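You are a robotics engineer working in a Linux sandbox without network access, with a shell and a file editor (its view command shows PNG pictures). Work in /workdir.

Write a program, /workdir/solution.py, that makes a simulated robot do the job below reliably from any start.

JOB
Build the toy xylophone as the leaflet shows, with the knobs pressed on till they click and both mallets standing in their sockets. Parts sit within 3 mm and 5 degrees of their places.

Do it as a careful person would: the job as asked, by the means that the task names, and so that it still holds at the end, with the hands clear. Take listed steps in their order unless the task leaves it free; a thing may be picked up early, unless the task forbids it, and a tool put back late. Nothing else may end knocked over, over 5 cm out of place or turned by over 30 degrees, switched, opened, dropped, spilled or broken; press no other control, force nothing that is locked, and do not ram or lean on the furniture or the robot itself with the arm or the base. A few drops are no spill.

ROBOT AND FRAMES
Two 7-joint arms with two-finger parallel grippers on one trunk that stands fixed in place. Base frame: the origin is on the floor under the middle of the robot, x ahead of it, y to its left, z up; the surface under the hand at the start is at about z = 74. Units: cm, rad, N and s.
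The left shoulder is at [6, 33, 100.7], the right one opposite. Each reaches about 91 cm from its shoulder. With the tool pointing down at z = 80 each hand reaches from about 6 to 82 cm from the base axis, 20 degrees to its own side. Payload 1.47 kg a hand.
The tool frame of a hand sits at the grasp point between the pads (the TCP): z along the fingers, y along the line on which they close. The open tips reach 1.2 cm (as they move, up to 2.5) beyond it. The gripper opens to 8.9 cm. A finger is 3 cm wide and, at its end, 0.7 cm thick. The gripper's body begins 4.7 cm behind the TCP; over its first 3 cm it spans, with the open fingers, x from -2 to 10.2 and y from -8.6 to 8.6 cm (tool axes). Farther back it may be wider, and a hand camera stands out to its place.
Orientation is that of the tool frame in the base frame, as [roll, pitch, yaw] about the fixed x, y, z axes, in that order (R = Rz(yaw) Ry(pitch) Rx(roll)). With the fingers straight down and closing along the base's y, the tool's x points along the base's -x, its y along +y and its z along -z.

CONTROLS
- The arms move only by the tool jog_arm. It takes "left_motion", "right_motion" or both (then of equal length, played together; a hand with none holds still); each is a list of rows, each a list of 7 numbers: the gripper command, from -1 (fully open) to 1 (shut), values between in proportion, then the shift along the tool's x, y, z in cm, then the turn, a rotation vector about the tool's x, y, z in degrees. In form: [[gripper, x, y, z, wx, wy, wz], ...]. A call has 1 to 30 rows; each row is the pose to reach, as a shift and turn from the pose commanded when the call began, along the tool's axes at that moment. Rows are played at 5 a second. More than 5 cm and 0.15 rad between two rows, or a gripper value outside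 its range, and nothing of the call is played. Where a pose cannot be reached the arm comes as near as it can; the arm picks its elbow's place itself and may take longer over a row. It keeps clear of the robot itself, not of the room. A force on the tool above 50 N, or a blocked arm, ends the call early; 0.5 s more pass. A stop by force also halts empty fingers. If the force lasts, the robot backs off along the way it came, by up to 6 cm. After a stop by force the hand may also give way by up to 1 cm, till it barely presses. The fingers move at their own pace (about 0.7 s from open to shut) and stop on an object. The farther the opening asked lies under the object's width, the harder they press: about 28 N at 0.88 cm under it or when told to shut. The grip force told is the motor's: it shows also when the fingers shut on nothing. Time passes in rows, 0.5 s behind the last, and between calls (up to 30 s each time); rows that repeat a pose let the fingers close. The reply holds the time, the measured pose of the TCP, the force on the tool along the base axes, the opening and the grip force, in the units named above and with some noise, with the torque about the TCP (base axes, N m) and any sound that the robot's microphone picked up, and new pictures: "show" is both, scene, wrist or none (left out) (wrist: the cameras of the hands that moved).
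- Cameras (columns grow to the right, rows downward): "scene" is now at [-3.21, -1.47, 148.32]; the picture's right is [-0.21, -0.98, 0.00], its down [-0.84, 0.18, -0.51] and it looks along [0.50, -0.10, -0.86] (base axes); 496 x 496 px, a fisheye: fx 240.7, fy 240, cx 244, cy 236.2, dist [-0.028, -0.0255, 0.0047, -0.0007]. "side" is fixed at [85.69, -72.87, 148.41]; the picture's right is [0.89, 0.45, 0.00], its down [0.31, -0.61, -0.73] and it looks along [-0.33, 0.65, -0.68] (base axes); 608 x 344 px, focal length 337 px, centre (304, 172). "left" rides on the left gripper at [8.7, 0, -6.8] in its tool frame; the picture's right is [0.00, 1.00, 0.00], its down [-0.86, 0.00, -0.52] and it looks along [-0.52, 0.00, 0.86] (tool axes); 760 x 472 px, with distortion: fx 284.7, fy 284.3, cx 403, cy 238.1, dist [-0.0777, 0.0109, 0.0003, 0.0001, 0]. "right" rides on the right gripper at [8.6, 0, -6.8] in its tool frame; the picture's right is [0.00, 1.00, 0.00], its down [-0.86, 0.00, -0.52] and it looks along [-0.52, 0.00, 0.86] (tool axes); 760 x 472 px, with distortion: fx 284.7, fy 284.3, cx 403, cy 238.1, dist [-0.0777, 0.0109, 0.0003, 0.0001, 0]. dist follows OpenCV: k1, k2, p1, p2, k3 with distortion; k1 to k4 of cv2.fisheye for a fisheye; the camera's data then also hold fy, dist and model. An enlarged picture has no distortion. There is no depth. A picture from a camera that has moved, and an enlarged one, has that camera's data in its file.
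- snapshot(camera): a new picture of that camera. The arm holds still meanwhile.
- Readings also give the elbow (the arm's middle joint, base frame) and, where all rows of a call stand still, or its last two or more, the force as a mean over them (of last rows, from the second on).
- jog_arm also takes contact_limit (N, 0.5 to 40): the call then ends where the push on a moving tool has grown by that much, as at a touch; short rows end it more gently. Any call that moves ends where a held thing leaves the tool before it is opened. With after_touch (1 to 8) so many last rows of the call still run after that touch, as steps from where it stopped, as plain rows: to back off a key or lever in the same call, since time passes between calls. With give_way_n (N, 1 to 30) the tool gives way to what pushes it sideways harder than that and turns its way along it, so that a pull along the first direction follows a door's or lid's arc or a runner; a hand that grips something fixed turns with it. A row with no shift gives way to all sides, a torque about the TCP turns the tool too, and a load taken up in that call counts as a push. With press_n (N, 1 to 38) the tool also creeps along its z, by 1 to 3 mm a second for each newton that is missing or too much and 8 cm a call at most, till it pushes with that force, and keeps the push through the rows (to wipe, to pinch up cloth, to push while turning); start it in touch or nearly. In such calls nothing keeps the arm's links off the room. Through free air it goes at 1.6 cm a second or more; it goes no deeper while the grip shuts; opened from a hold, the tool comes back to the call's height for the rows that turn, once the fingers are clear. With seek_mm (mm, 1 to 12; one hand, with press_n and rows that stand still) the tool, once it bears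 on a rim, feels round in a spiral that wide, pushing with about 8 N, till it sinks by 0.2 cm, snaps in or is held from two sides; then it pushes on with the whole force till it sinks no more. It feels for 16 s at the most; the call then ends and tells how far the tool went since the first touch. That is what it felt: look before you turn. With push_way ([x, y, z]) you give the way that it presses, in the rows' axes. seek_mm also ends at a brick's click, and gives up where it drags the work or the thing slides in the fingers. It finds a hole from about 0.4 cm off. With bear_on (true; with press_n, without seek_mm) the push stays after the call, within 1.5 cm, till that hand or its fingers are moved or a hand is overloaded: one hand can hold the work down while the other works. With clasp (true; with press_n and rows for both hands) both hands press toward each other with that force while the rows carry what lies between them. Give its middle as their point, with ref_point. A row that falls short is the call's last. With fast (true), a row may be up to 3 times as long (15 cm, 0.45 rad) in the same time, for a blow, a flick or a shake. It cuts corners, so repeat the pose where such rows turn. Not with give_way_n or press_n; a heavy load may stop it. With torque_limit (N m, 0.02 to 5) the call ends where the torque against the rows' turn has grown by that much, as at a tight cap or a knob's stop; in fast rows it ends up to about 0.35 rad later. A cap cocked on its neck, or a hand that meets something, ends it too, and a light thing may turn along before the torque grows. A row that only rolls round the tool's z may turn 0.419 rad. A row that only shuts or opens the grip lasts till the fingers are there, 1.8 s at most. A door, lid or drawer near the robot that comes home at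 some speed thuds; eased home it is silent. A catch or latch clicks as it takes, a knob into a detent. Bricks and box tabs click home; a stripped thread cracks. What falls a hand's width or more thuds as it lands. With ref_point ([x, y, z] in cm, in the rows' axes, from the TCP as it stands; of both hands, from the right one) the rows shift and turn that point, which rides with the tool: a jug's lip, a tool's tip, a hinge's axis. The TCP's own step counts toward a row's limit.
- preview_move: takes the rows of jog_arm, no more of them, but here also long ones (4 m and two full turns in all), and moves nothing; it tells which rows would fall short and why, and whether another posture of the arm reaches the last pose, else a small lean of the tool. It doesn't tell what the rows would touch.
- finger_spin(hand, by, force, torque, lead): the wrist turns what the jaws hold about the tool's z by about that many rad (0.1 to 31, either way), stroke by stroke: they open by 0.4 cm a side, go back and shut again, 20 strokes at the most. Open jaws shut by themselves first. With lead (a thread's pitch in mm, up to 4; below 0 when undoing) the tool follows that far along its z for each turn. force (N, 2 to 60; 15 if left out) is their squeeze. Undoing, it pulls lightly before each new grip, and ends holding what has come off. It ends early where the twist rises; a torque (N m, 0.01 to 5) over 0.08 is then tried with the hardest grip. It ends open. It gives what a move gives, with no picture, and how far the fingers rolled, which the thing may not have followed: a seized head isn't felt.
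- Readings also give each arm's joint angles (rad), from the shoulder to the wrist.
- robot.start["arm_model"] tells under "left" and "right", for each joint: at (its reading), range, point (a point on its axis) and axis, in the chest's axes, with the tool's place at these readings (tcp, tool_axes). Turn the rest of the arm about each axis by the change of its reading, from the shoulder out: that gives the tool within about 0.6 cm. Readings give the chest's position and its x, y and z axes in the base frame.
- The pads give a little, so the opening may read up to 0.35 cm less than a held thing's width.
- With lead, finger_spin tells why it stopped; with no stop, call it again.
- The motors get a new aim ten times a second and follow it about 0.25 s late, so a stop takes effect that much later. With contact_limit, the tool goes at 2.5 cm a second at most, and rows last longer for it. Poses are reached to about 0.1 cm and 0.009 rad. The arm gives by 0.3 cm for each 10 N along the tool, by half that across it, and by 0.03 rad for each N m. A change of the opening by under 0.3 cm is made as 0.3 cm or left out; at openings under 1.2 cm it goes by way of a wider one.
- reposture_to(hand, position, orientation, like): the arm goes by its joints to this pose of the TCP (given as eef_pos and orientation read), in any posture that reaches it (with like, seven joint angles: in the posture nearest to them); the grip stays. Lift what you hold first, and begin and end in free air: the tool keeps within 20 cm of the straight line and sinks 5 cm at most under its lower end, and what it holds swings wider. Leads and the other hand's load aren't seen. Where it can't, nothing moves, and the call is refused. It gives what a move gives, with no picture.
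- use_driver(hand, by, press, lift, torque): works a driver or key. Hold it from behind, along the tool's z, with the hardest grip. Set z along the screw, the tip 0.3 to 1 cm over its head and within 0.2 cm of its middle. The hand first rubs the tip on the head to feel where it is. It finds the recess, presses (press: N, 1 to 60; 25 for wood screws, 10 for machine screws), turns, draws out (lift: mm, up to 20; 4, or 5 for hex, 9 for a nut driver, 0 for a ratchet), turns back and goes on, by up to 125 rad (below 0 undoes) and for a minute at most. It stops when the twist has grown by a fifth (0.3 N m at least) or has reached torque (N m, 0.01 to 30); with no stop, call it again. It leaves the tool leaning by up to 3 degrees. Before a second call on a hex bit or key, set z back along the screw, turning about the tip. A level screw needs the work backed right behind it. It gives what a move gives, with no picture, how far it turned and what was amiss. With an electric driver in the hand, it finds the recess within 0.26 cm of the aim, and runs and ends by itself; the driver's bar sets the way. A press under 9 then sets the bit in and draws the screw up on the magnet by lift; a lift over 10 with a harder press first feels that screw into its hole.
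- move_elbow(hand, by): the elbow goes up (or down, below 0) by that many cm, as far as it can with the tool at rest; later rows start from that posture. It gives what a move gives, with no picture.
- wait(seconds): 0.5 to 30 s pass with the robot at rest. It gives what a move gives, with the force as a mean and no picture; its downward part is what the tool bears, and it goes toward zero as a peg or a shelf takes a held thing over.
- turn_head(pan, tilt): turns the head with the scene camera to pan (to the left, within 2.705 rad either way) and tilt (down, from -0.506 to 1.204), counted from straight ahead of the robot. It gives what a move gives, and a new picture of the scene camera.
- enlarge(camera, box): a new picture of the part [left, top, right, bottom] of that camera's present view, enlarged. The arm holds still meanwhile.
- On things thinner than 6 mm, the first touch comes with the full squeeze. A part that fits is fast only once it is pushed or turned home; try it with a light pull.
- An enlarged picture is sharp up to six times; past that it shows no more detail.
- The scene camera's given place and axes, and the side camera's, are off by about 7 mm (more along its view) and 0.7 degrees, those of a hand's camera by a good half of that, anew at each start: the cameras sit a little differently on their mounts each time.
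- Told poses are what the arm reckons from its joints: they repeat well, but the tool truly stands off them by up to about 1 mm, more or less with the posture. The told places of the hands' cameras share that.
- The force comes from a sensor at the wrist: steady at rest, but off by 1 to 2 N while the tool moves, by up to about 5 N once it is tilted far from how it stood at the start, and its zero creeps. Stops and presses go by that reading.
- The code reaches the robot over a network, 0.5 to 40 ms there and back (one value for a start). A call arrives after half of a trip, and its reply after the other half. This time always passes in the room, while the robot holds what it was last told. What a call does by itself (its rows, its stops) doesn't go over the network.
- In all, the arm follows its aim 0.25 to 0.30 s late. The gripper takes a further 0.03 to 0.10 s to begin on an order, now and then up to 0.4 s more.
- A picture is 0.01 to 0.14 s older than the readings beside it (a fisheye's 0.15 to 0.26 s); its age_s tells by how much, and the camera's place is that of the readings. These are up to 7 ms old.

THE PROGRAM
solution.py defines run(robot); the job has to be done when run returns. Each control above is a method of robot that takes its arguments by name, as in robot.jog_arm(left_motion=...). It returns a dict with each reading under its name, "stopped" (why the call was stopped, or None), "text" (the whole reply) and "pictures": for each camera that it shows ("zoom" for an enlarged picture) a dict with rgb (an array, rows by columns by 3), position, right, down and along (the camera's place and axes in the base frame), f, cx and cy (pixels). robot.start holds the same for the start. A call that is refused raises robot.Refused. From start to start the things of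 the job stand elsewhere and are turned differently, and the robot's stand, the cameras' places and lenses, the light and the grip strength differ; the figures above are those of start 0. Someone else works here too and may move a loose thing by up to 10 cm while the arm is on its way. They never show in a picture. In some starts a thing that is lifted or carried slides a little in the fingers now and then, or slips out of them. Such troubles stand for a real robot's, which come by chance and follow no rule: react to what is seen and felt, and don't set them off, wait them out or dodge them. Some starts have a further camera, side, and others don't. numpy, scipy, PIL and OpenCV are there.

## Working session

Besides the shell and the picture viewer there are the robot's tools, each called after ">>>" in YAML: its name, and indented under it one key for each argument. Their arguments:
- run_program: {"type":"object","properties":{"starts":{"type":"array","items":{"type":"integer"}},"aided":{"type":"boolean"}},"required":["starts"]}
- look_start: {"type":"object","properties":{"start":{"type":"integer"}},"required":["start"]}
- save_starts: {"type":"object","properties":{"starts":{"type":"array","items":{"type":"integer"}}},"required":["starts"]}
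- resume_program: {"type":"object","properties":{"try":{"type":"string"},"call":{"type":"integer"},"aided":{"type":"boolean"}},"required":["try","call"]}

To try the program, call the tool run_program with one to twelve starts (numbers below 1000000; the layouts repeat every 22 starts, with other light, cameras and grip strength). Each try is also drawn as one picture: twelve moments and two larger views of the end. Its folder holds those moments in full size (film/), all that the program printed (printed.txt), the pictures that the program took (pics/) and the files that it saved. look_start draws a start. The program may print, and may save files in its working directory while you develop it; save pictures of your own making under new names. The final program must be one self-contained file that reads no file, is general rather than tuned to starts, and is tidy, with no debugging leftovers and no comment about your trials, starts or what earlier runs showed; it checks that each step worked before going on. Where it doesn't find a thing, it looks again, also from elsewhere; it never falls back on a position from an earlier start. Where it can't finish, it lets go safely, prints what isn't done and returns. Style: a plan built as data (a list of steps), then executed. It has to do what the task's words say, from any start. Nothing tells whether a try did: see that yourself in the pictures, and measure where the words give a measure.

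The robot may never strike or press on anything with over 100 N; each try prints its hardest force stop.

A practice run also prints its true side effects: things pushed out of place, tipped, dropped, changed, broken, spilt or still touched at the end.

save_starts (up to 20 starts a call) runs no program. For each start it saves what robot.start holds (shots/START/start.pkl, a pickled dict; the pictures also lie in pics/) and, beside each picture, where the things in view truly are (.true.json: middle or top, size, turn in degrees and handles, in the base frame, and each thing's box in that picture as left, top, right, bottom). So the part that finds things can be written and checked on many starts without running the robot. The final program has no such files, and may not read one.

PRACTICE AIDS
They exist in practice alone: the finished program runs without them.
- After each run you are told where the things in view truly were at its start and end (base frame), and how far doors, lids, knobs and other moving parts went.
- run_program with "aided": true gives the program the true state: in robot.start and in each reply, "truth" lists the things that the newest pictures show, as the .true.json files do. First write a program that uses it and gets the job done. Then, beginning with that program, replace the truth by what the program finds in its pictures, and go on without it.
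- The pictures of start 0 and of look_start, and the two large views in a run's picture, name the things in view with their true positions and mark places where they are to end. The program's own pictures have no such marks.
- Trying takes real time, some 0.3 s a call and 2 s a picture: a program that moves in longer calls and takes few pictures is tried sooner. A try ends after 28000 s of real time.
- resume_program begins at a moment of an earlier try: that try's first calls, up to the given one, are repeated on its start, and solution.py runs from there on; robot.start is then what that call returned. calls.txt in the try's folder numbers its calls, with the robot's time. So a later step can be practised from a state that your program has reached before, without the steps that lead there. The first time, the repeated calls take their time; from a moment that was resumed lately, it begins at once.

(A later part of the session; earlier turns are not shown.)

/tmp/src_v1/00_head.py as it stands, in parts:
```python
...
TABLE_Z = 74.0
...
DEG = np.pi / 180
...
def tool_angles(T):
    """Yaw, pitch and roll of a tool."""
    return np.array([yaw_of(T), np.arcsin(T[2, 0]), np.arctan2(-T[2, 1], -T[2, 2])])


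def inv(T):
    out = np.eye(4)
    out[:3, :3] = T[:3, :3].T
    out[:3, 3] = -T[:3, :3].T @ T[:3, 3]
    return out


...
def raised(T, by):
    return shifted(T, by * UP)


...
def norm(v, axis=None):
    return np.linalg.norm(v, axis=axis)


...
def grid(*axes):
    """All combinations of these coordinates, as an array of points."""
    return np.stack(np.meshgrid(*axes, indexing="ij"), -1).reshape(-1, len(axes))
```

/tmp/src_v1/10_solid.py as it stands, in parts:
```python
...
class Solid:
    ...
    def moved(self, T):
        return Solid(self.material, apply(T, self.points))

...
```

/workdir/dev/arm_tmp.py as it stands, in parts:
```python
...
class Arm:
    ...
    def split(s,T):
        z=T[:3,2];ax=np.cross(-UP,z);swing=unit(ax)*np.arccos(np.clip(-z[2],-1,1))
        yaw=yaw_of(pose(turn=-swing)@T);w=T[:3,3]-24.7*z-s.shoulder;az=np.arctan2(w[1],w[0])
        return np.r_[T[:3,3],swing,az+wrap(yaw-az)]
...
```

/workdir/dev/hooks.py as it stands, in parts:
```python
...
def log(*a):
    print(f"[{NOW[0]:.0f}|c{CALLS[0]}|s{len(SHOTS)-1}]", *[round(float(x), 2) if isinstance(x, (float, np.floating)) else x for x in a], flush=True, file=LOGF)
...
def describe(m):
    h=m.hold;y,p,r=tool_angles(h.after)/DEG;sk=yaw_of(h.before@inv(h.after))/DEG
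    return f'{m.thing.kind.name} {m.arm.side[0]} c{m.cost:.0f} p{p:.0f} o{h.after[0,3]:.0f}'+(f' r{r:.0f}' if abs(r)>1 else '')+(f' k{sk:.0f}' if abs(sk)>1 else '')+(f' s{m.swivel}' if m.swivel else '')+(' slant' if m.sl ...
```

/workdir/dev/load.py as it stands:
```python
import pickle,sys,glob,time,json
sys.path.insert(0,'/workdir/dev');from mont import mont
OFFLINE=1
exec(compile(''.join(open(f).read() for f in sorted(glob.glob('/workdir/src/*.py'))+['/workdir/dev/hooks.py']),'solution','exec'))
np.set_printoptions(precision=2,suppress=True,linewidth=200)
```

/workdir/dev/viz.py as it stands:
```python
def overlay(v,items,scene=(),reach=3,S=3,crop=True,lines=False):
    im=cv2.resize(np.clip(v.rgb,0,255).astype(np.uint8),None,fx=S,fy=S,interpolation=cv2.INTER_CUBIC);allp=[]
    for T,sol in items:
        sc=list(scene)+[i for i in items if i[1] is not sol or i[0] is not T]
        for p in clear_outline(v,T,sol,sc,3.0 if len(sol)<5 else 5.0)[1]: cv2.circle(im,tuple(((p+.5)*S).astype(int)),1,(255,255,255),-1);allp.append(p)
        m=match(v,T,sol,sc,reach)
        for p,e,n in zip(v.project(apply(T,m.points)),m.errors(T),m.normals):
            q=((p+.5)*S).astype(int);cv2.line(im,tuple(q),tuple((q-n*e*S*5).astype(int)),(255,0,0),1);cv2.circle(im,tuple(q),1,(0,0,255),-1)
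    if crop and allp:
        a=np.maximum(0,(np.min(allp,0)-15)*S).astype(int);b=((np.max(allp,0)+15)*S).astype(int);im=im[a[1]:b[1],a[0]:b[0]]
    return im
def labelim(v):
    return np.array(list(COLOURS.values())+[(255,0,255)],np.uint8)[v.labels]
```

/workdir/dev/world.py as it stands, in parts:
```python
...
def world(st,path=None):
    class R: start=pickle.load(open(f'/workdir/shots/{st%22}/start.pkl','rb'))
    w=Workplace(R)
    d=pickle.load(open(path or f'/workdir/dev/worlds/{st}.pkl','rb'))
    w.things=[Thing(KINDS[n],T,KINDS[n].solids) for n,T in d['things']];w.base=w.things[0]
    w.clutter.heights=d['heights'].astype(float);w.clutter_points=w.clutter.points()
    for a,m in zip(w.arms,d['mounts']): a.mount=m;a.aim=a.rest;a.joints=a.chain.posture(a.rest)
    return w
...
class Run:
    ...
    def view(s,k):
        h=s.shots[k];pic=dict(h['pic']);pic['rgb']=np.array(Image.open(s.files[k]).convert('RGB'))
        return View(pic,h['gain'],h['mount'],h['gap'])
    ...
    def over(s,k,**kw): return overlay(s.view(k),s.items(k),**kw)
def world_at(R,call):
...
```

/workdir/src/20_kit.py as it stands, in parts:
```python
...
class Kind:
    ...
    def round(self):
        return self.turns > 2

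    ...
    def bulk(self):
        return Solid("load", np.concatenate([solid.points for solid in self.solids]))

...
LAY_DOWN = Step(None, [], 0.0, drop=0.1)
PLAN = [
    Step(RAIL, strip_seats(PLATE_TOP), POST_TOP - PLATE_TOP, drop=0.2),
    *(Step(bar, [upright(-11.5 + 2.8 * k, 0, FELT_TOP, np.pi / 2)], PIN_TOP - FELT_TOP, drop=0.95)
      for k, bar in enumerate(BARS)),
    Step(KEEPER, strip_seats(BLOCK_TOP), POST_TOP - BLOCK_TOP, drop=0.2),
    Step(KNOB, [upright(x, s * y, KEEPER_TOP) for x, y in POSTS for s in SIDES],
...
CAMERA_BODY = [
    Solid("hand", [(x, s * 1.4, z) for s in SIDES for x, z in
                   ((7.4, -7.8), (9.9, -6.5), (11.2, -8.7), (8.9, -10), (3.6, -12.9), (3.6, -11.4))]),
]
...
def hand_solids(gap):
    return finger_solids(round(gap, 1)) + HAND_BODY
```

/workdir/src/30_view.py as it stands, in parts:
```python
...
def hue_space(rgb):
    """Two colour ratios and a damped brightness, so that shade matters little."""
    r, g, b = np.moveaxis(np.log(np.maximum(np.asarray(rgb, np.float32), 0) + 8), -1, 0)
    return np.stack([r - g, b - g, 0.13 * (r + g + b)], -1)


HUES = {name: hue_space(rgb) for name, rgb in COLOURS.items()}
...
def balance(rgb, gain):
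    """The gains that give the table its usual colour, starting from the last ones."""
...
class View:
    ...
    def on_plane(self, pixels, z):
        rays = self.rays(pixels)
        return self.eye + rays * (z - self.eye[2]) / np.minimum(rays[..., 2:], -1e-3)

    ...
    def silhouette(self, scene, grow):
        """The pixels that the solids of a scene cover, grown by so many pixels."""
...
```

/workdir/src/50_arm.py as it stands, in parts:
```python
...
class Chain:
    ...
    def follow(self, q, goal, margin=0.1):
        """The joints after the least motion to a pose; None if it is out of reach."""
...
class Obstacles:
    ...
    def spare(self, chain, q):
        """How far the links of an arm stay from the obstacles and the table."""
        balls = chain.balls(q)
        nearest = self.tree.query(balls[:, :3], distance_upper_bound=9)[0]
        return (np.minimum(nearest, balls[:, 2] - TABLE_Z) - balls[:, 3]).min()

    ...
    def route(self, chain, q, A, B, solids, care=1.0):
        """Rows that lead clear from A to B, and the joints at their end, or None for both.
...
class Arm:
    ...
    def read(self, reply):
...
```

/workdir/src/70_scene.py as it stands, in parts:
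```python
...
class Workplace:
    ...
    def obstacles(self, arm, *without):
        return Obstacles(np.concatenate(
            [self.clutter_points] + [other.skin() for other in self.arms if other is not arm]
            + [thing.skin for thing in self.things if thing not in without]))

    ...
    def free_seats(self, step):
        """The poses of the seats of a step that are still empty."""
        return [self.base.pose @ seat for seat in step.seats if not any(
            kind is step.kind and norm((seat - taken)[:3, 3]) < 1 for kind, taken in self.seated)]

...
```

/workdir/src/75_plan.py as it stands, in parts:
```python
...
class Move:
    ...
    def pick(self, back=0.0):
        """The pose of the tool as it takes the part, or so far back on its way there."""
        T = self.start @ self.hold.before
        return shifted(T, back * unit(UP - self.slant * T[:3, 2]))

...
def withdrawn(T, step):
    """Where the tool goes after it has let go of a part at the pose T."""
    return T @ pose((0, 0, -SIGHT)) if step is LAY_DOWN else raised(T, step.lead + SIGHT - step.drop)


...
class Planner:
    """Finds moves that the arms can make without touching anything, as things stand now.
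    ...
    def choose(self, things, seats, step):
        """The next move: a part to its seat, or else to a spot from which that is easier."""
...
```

View /workdir/dev/a.png

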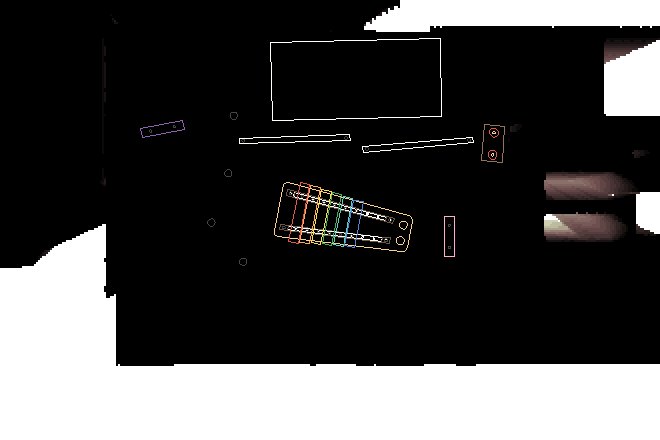

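```bash
cd /workdir && cat > /tmp/t2.py <<'EOF'
exec(open('/workdir/dev/world.py').read())
R=Run('014_start29');ims=[]
for k in (1,2):
    v=R.view(k);ims+=[np.clip(v.rgb,0,255).astype(np.uint8),labelim(v)]
Image.fromarray(np.vstack([np.hstack(ims[:2]),np.hstack(ims[2:])])).resize((1140,708)).save('dev/a.png')
EOF
python3 /tmp/t2.py
```

```text
(no output)
```

View /workdir/dev/a.png

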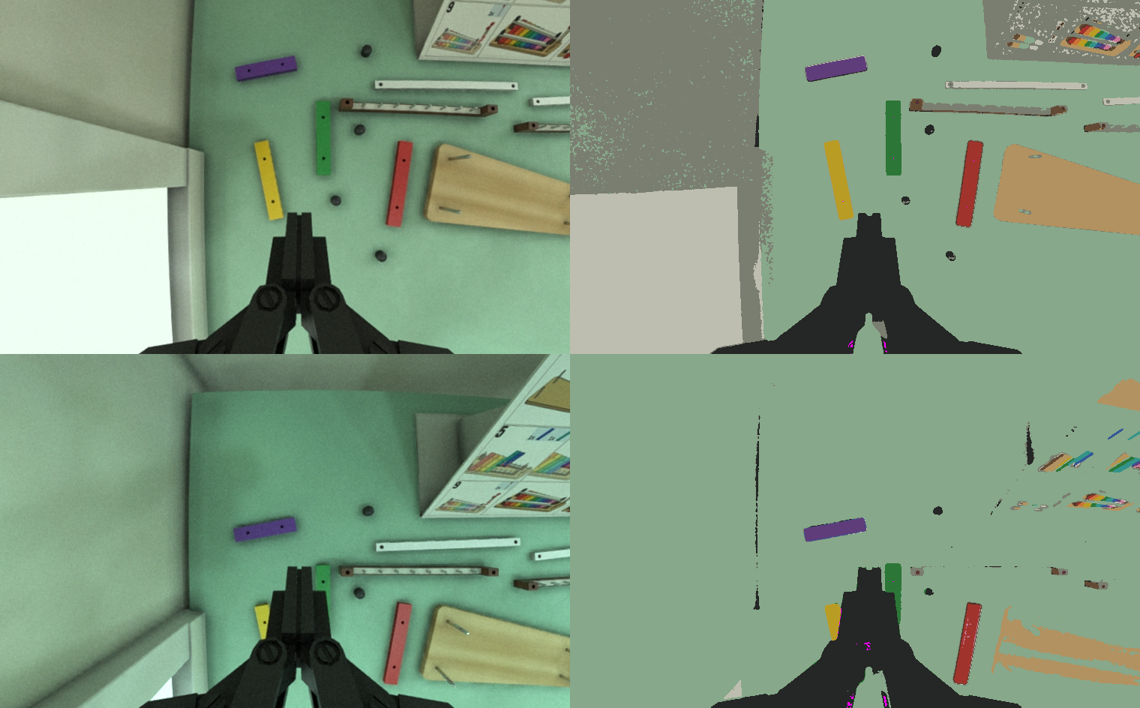

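```bash
cd /workdir && cat > /tmp/t2.py <<'EOF'
exec(open('/workdir/dev/world.py').read())
for r in ('014_start29','014_start22','014_start23','014_start25','014_start38','014_start24'):
  R=Run(r)
  for side in ('left','right'):
    out=[];G=[]
    for k in [k for k,s in enumerate(R.shots) if s['side']==side][:40]:
        v=R.view(k);raw=v.rgb/R.shots[k]['gain']
        px=grid(np.arange(8,752,8),np.arange(8,464,8));P=v.on_plane(px,TABLE_Z)
        ok=(P[:,0]>24)&(P[:,0]<76)&(np.abs(P[:,1])<46)&(v.silhouette(v.own,4)[px[:,1],px[:,0]]==0)
        c=raw[px[ok,1],px[ok,0]];h=hue_space(c);m=np.median(h,0);t=norm(h-m,1)<.15
        out.append(np.r_[np.median(h[t],0)[:2]-HUES['table'][:2],np.median(c[t,1])/168,t.mean(),ok.mean()]);g=np.log(R.shots[k]['gain']);G.append([g[0]-g[1],g[2]-g[1]])
    out=np.array(out);G=np.array(G);print(r[4:],side[0],'med',np.median(out,0),'min',out.min(0),'max',out.max(0),'gain rng',G.min(0),G.max(0))
EOF
python3 /tmp/t2.py 2>&1 | cut -c1-220
```

```text
start29 l med [0.   0.02 0.9  0.69 0.58] min [-0.    0.01  0.77  0.09  0.14] max [0.2  0.07 1.06 0.92 0.89] gain rng [-0.2  -0.05] [0.02 0.01]
start29 r med [-0.02  0.04  0.88  0.69  0.64] min [-0.03  0.03  0.76  0.54  0.21] max [-0.02  0.05  1.02  0.97  0.86] gain rng [ 0.01 -0.06] [ 0.03 -0.03]
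start22 l med [0.03 0.01 0.97 0.75 0.58] min [ 0.01 -0.02  0.73  0.59  0.1 ] max [0.03 0.02 1.08 0.92 0.8 ] gain rng [-0.04 -0.02] [-0.01  0.04]
start22 r med [-0.    0.01  0.87  0.72  0.57] min [-0.01  0.    0.82  0.62  0.21] max [0.   0.03 1.03 0.81 0.82] gain rng [-0.01 -0.04] [0.02 0.  ]
start23 l med [0.   0.02 1.   0.71 0.6 ] min [-0.    0.01  0.86  0.52  0.18] max [0.01 0.03 1.14 0.93 0.89] gain rng [-0.01 -0.04] [0.01 0.01]
start23 r med [0.   0.04 0.9  0.67 0.58] min [-0.    0.03  0.79  0.51  0.2 ] max [0.01 0.05 1.01 0.85 0.85] gain rng [-0.02 -0.06] [ 0.01 -0.03]
start25 l med [-0.02  0.04  0.83  0.64  0.52] min [-0.02  0.03  0.72  0.52  0.17] max [-0.02  0.04  0.98  0.8   0.86] gain rng [ 0.01 -0.05] [0.04 0.  ]
start25 r med [-0.01  0.03  0.89  0.66  0.4 ] min [-0.01  0.02  0.74  0.5   0.19] max [-0.    0.04  0.99  0.88  0.66] gain rng [-0.   -0.05] [ 0.02 -0.01]
start38 l med [0.06 0.01 0.95 0.72 0.58] min [ 0.04 -0.    0.76  0.57  0.18] max [0.06 0.02 1.12 0.89 0.84] gain rng [-0.07 -0.03] [-0.04  0.03]
start38 r med [0.02 0.03 1.01 0.69 0.47] min [0.01 0.01 0.87 0.53 0.2 ] max [0.02 0.04 1.3  0.91 0.81] gain rng [-0.03 -0.05] [-0.01 -0.01]
start24 l med [-0.02  0.04  0.89  0.68  0.67] min [-0.03  0.03  0.77  0.51  0.18] max [-0.02  0.06  1.    0.83  0.86] gain rng [ 0.02 -0.07] [ 0.04 -0.01]
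start24 r med [0.03 0.02 0.79 0.66 0.62] min [0.02 0.01 0.67 0.5  0.06] max [0.03 0.03 0.89 0.9  0.87] gain rng [-0.03 -0.04] [-0.01 -0.  ]
```

```bash
cd /workdir && cat > /tmp/t2.py <<'EOF'
exec(open('/workdir/dev/tdbg.py').read().split("if __name__")[0])
R=Run('014_start22');w=world_at(R,155);a=w.arms[0];print(a.chain.limits.T)
s=PLAN[3];P=Planner(w);m=P.choose([t for t in w.things if t.kind is s.kind],w.free_seats(s),s);print(describe(m),tool_angles(m.pick())/DEG,tool_angles(m.place)/DEG)
ob=w.obstacles(a,m.thing);q=a.joints;sol=hand_solids(m.opening)+CAMERA_BODY;A=a.aim;load=[s.kind.bulk.moved(inv(m.hold.after))]
for B,l in ((m.pick(6),[]),(m.pick(),[]),(m.pick(6),[]),(raised(m.place,2.9),load),(m.place,[]),(withdrawn(m.place,LAY_DOWN),[]),(a.rest,[])):
    rows,e=ob.route(a.chain,q,A,B,sol+l)
    if rows is None: print('none');rows=[B]
    Q=[]
    for T in rows: q=a.chain.follow(q,T);Q.append(np.r_[q,ob.spare(a.chain,q)])
    print(len(rows),B[:3,3],q,'minspare',np.min(Q,0)[-1].round(1),'min|q2|',np.abs(Q)[:,1].min().round(2),'zmax',max(T[2,3] for T in rows).round());A=B
    if B is a.rest or l: print(np.array(Q)[::3])
print([s['q'] for s in R.shots[51:52]])
EOF
python3 /tmp/t2.py 2>&1 | cut -c1-200
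```

```text
[[-3.05 -2.02 -3.05 -0.05 -3.05 -1.66 -3.05]
 [ 3.05  2.06  3.05  3.16  3.05  3.11  3.05]]
yellow bar l c8 p39 o-1 r-13 k-12 87,27 LAY >65,12 [ 57.79  39.27 -12.96] [-81.71  39.27 -12.96]
19 [86.73 26.5  83.24] [ 0.26  1.16 -0.18  0.86 -0.57  0.73  1.51] minspare 21.0 min|q2| 0.03 zmax 110.0
7 [86.73 26.5  77.24] [ 0.26  1.28 -0.2   0.8  -0.58  0.68  1.57] minspare 15.0 min|q2| 1.11 zmax 86.0
7 [86.73 26.5  83.24] [ 0.26  1.16 -0.18  0.86 -0.57  0.73  1.51] minspare 18.0 min|q2| 1.11 zmax 86.0
35 [65.44 12.54 80.24] [ 0.63  0.99 -0.81  1.41  1.37  1.5  -2.01] minspare 2.0 min|q2| 0.04 zmax 103.0
[[ 0.26  1.09 -0.17  0.89 -0.57  0.77  1.48 24.34]
 [ 0.26  0.96 -0.14  0.84 -0.53  0.92  1.37 25.7 ]
 [ 0.25  0.97 -0.12  0.65 -0.49  1.08  1.27 25.67]
 [ 0.24  0.33 -0.05  1.7  -0.6   0.55  1.19 29.01]
 [ 0.17 -0.04  0.06  2.2  -0.36  0.28  0.74 29.47]
 [ 0.44 -0.37 -0.07  2.54  0.12  0.26  0.07 28.87]
 [ 0.61 -0.61 -0.16  2.7   0.2   0.35 -0.14  2.74]
 [ 1.12 -0.33 -0.79  2.32  0.48  0.59 -0.88 28.99]
 [ 1.04  0.41 -1.13  1.71  1.11  1.41 -1.59 28.75]
 [ 0.6   0.74 -0.92  1.17  1.22  1.78 -1.69 27.18]
 [ 0.65  0.83 -0.89  1.36  1.27  1.62 -1.87 26.63]
 [ 0.63  0.99 -0.81  1.41  1.37  1.5  -2.01 18.01]]
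2 [65.44 12.54 77.34] [ 0.62  1.04 -0.78  1.4   1.39  1.47 -2.04] minspare 15.1 min|q2| 1.04 zmax 77.0
2 [65.84 14.46 79.6 ] [ 0.59  1.01 -0.81  1.4   1.36  1.51 -2.04] minspare 17.4 min|q2| 1.01 zmax 80.0
22 [ 41.  33. 110.] [ 1.81  0.82 -2.32  2.03  0.57  1.72 -0.6 ] minspare 20.4 min|q2| 0.42 zmax 110.0
[[ 0.6   0.96 -0.83  1.4   1.34  1.54 -2.01 20.37]
 [ 0.8   0.77 -0.96  1.69  1.29  1.4  -1.92 24.72]
 [ 1.15  0.53 -1.24  1.99  1.13  1.18 -1.65 28.28]
 [ 1.68  0.43 -1.73  2.16  0.91  1.07 -1.28 28.66]
 [ 1.88  0.66 -2.06  2.2   0.84  1.27 -1.02 27.66]
 [ 1.88  0.79 -2.22  2.14  0.71  1.49 -0.79 26.88]
 [ 1.81  0.82 -2.32  2.03  0.57  1.72 -0.6  26.67]
 [ 1.81  0.82 -2.32  2.03  0.57  1.72 -0.6  26.67]]
[array([ 0.28,  1.16, -0.22,  0.86, -0.53,  0.72,  1.5 ])]
```

```bash
cd /workdir
cat > /tmp/t2.py <<'EOF'
exec(open('/workdir/dev/world.py').read())
R=Run('014_start25');Image.fromarray(R.over(32,S=2,crop=False)).resize((1140,708)).save('dev/a.png')
EOF
python3 /tmp/t2.py; awk -F'[][|]' '$2>780' runs/014_start25/log.txt | grep -v "misfit\|leads\|gap" | grep -A32 "DROP keeper" | cut -c1-170
```

```text
[1433|c607|s208] DROP keeper strip 9 12 [53.49 14.16 89.57]
[1439|c611|s208] TROUBLE dropped on purpose
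[1486|c634|s218] stock ['keeper strip'] base 0.84 []
[1528|c644|s222]   base 0.72 [-0.03  0.02  0.02]
[1528|c644|s222]  study [60.91 12.28 79.18] merit 0.91 [60.86 12.25 79.04] tilt 0.01 yaw -87.59 tidy False true [60.9, 12.3, 79.0] t0 y-87.0
[1528|c644|s222] MOVE keeper strip l c1 p0 o-0 61,12 LAY >70,12
[1553|c647|s223]  at pick 0.98 [ 0.06  0.01 -0.    0.01  0.    0.02] [0.01 0.15]
[1571|c656|s223] MOVE keeper strip l c2 p0 o4 70,12 >54,12
[1578|c659|s224]  at pick 0.98 [ 0.11  0.01 -0.01  0.01  0.    0.12] [0.01 0.01]
[1585|c664|s225]  held 0.86 [ 0.06  0.03 -0.03 -0.   -0.31  0.09] true [ 0.01  0.01 -0.1 ] t0
[1589|c666|s226]   base 0.59 [ 0.07  0.02 -0.01]
[1589|c666|s226]  held 0.89 [ 0.07  0.03 -0.04 -0.   -0.3   0.05] true [ 0.11  0.06 -0.02] t0
[1591|c668|s227]   base 0.58 [-0.01 -0.01  0.01]
[1591|c668|s227]  held 0.92 [ 0.07  0.03 -0.06 -0.   -0.21  0.03] true [ 0.11  0.05 -0.04] t0
[1595|c670|s227]  lower 0.8 [0.1 0.1 0.5]
[1597|c671|s227]  lower 0.8 [0.2 0.  0.7]
[1599|c673|s228]   base 0.58 [ 0.01 -0.    0.02]
[1599|c673|s228]  held 0.91 [ 0.07  0.03 -0.05 -0.   -0.27 -0.01] true [ 0.12  0.04 -0.11] t0
[1601|c675|s229]   base 0.58 [0.   0.   0.02]
[1601|c675|s229]  held 0.91 [ 0.07  0.03 -0.05 -0.   -0.28 -0.01] true [ 0.12  0.04 -0.11] t0
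[1605|c677|s229]  lower 0.83 [0.  0.1 0.5]
[1606|c678|s229]  lower 0.83 [ 0.1 -0.1  0.4]
[1609|c680|s230]   base 0.59 [-0.01  0.   -0.  ]
[1609|c680|s230]  held 0.89 [ 0.07  0.03 -0.05 -0.   -0.26  0.01] true [ 0.07  0.1  -0.07] t0
[1611|c682|s231]   base 0.59 [ 0.   -0.01  0.01]
[1611|c682|s231]  held 0.9 [ 0.07  0.03 -0.05 -0.   -0.23  0.  ] true [ 0.06  0.08 -0.08] t0
[1615|c685|s231]  lower 1.59 [-0.4  0.5  0.2]
[1617|c687|s232]   base 0.59 [-0.01 -0.    0.01]
[1617|c687|s232]  held 0.89 [ 0.07  0.03 -0.05 -0.   -0.27 -0.01] true [ 0.05  0.03 -0.05] t0
[1619|c689|s233]   base 0.59 [ 0.01  0.01 -0.01]
[1619|c689|s233]  held 0.89 [ 0.07  0.03 -0.05 -0.   -0.32 -0.  ] true [ 0.06  0.05 -0.11] t0
[1623|c692|s233]  lower 1.27 [ 0.2 -1.1 -0.5]
[1625|c693|s233]  lower 0.84 [-0.4 -0.4  0.5]
--
[1790|c775|s260] DROP keeper strip 3 9 [58.61  7.29 85.84]
[1842|c802|s270] stock ['keeper strip'] base 0.6 []
[1889|c812|s274]   base 0.49 [-0.08  0.05 -0.02]
[1889|c812|s274]  study [54.13 11.58 79.4 ] merit 0.97 [54.02 11.59 79.09] tilt 0.01 yaw 100.32 tidy False true [59.0, 11.5, 78.7] t2 y-83.0
[1900|c815|s275]   base 0.43 [-0.03 -0.03 -0.02]
[1900|c815|s275] TROUBLE the base is not where it was
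[1947|c838|s285] stock ['keeper strip'] base 0.62 []
[1992|c848|s289]   base 0.49 [-0.04  0.02 -0.  ]
[1992|c848|s289]  study [54.09 11.58 79.33] merit 0.97 [54.01 11.58 79.1 ] tilt 0.01 yaw 100.32 tidy False true [59.0, 11.5, 78.7] t2 y-83.0
[2003|c851|s290]   base 0.43 [-0.01 -0.02 -0.02]
[2003|c851|s290] TROUBLE the base is not where it was
[2049|c874|s300] stock ['keeper strip'] base 0.6 []
[2097|c884|s304]   base 0.48 [-0.06  0.07  0.  ]
[2097|c884|s304]  study [54.07 11.66 79.53] merit 0.96 [54.01 11.57 79.14] tilt 0.01 yaw 100.31 tidy False true [59.0, 11.5, 78.7] t2 y-83.0
[2107|c887|s305]   base 0.42 [-0.02 -0.02 -0.02]
[2107|c887|s305] TROUBLE the base is not where it was
[2152|c910|s315] stock ['keeper strip'] base 0.6 []
[2195|c920|s319]   base 0.49 [-0.09  0.05  0.02]
[2195|c920|s319]  study [54.15 11.59 79.24] merit 0.97 [54.   11.59 79.1 ] tilt 0.01 yaw 100.3 tidy False true [59.0, 11.5, 78.7] t2 y-83.0
[2206|c923|s320]   base 0.43 [ 0.02 -0.01 -0.02]
[2206|c923|s320] TROUBLE the base is not where it was
[2251|c946|s330] stock ['keeper strip'] base 0.58 []
[2295|c956|s334]   base 0.49 [-0.09  0.07  0.  ]
[2295|c956|s334]  study [54.14 11.57 79.37] merit 0.97 [54.01 11.58 79.09] tilt 0.01 yaw 100.31 tidy False true [59.0, 11.5, 78.7] t2 y-83.0
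[2305|c959|s335]   base 0.42 [ 0.01 -0.04 -0.02]
[2305|c959|s335] TROUBLE the base is not where it was
[2352|c982|s345] stock ['keeper strip'] base 0.64 []
[2392|c992|s349]   base 0.49 [-0.03  0.03 -0.01]
[2392|c992|s349]  study [54.1  11.58 79.33] merit 0.97 [54.01 11.59 79.11] tilt 0.01 yaw 100.32 tidy False true [59.0, 11.5, 78.7] t2 y-83.0
[2402|c995|s350]   base 0.43 [ 0.02 -0.05 -0.04]
[2402|c995|s350] TROUBLE the base is not where it was
```

View /workdir/dev/a.png

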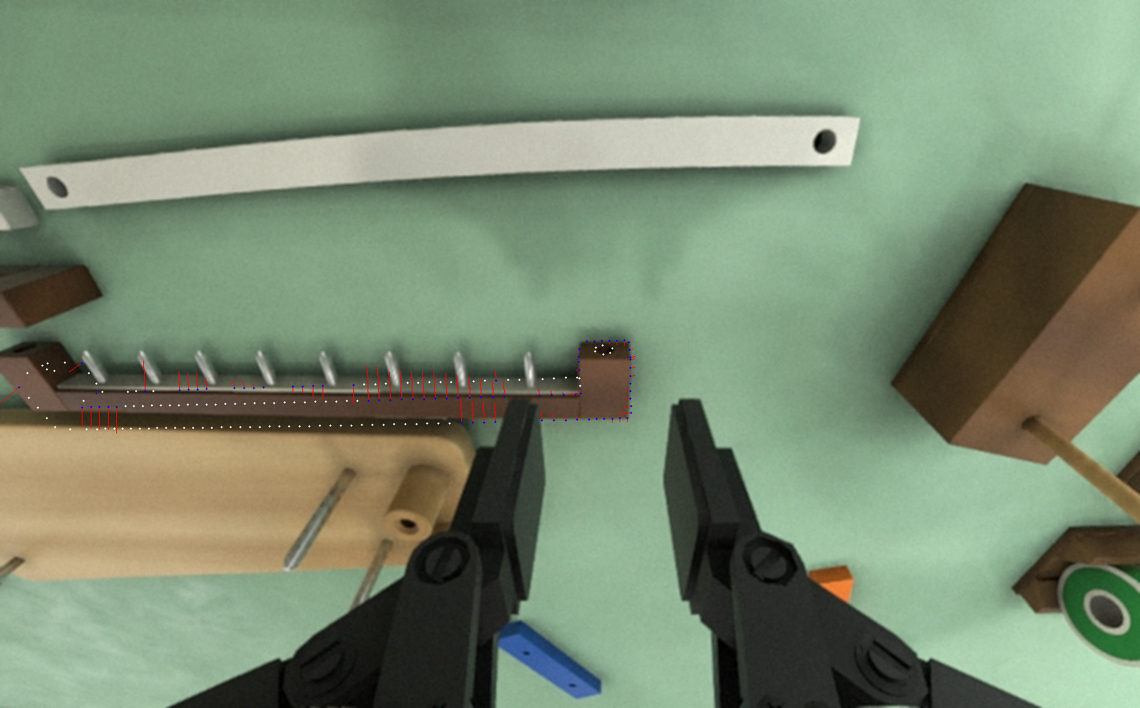

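```bash
cd /workdir && wc -l src/*.py
```

```text
  121 src/00_head.py
   82 src/10_solid.py
  234 src/20_kit.py
  125 src/30_view.py
  169 src/35_match.py
  205 src/40_find.py
  254 src/50_arm.py
  219 src/70_scene.py
  252 src/75_plan.py
  200 src/80_skill.py
   60 src/90_run.py
 1921 total
```

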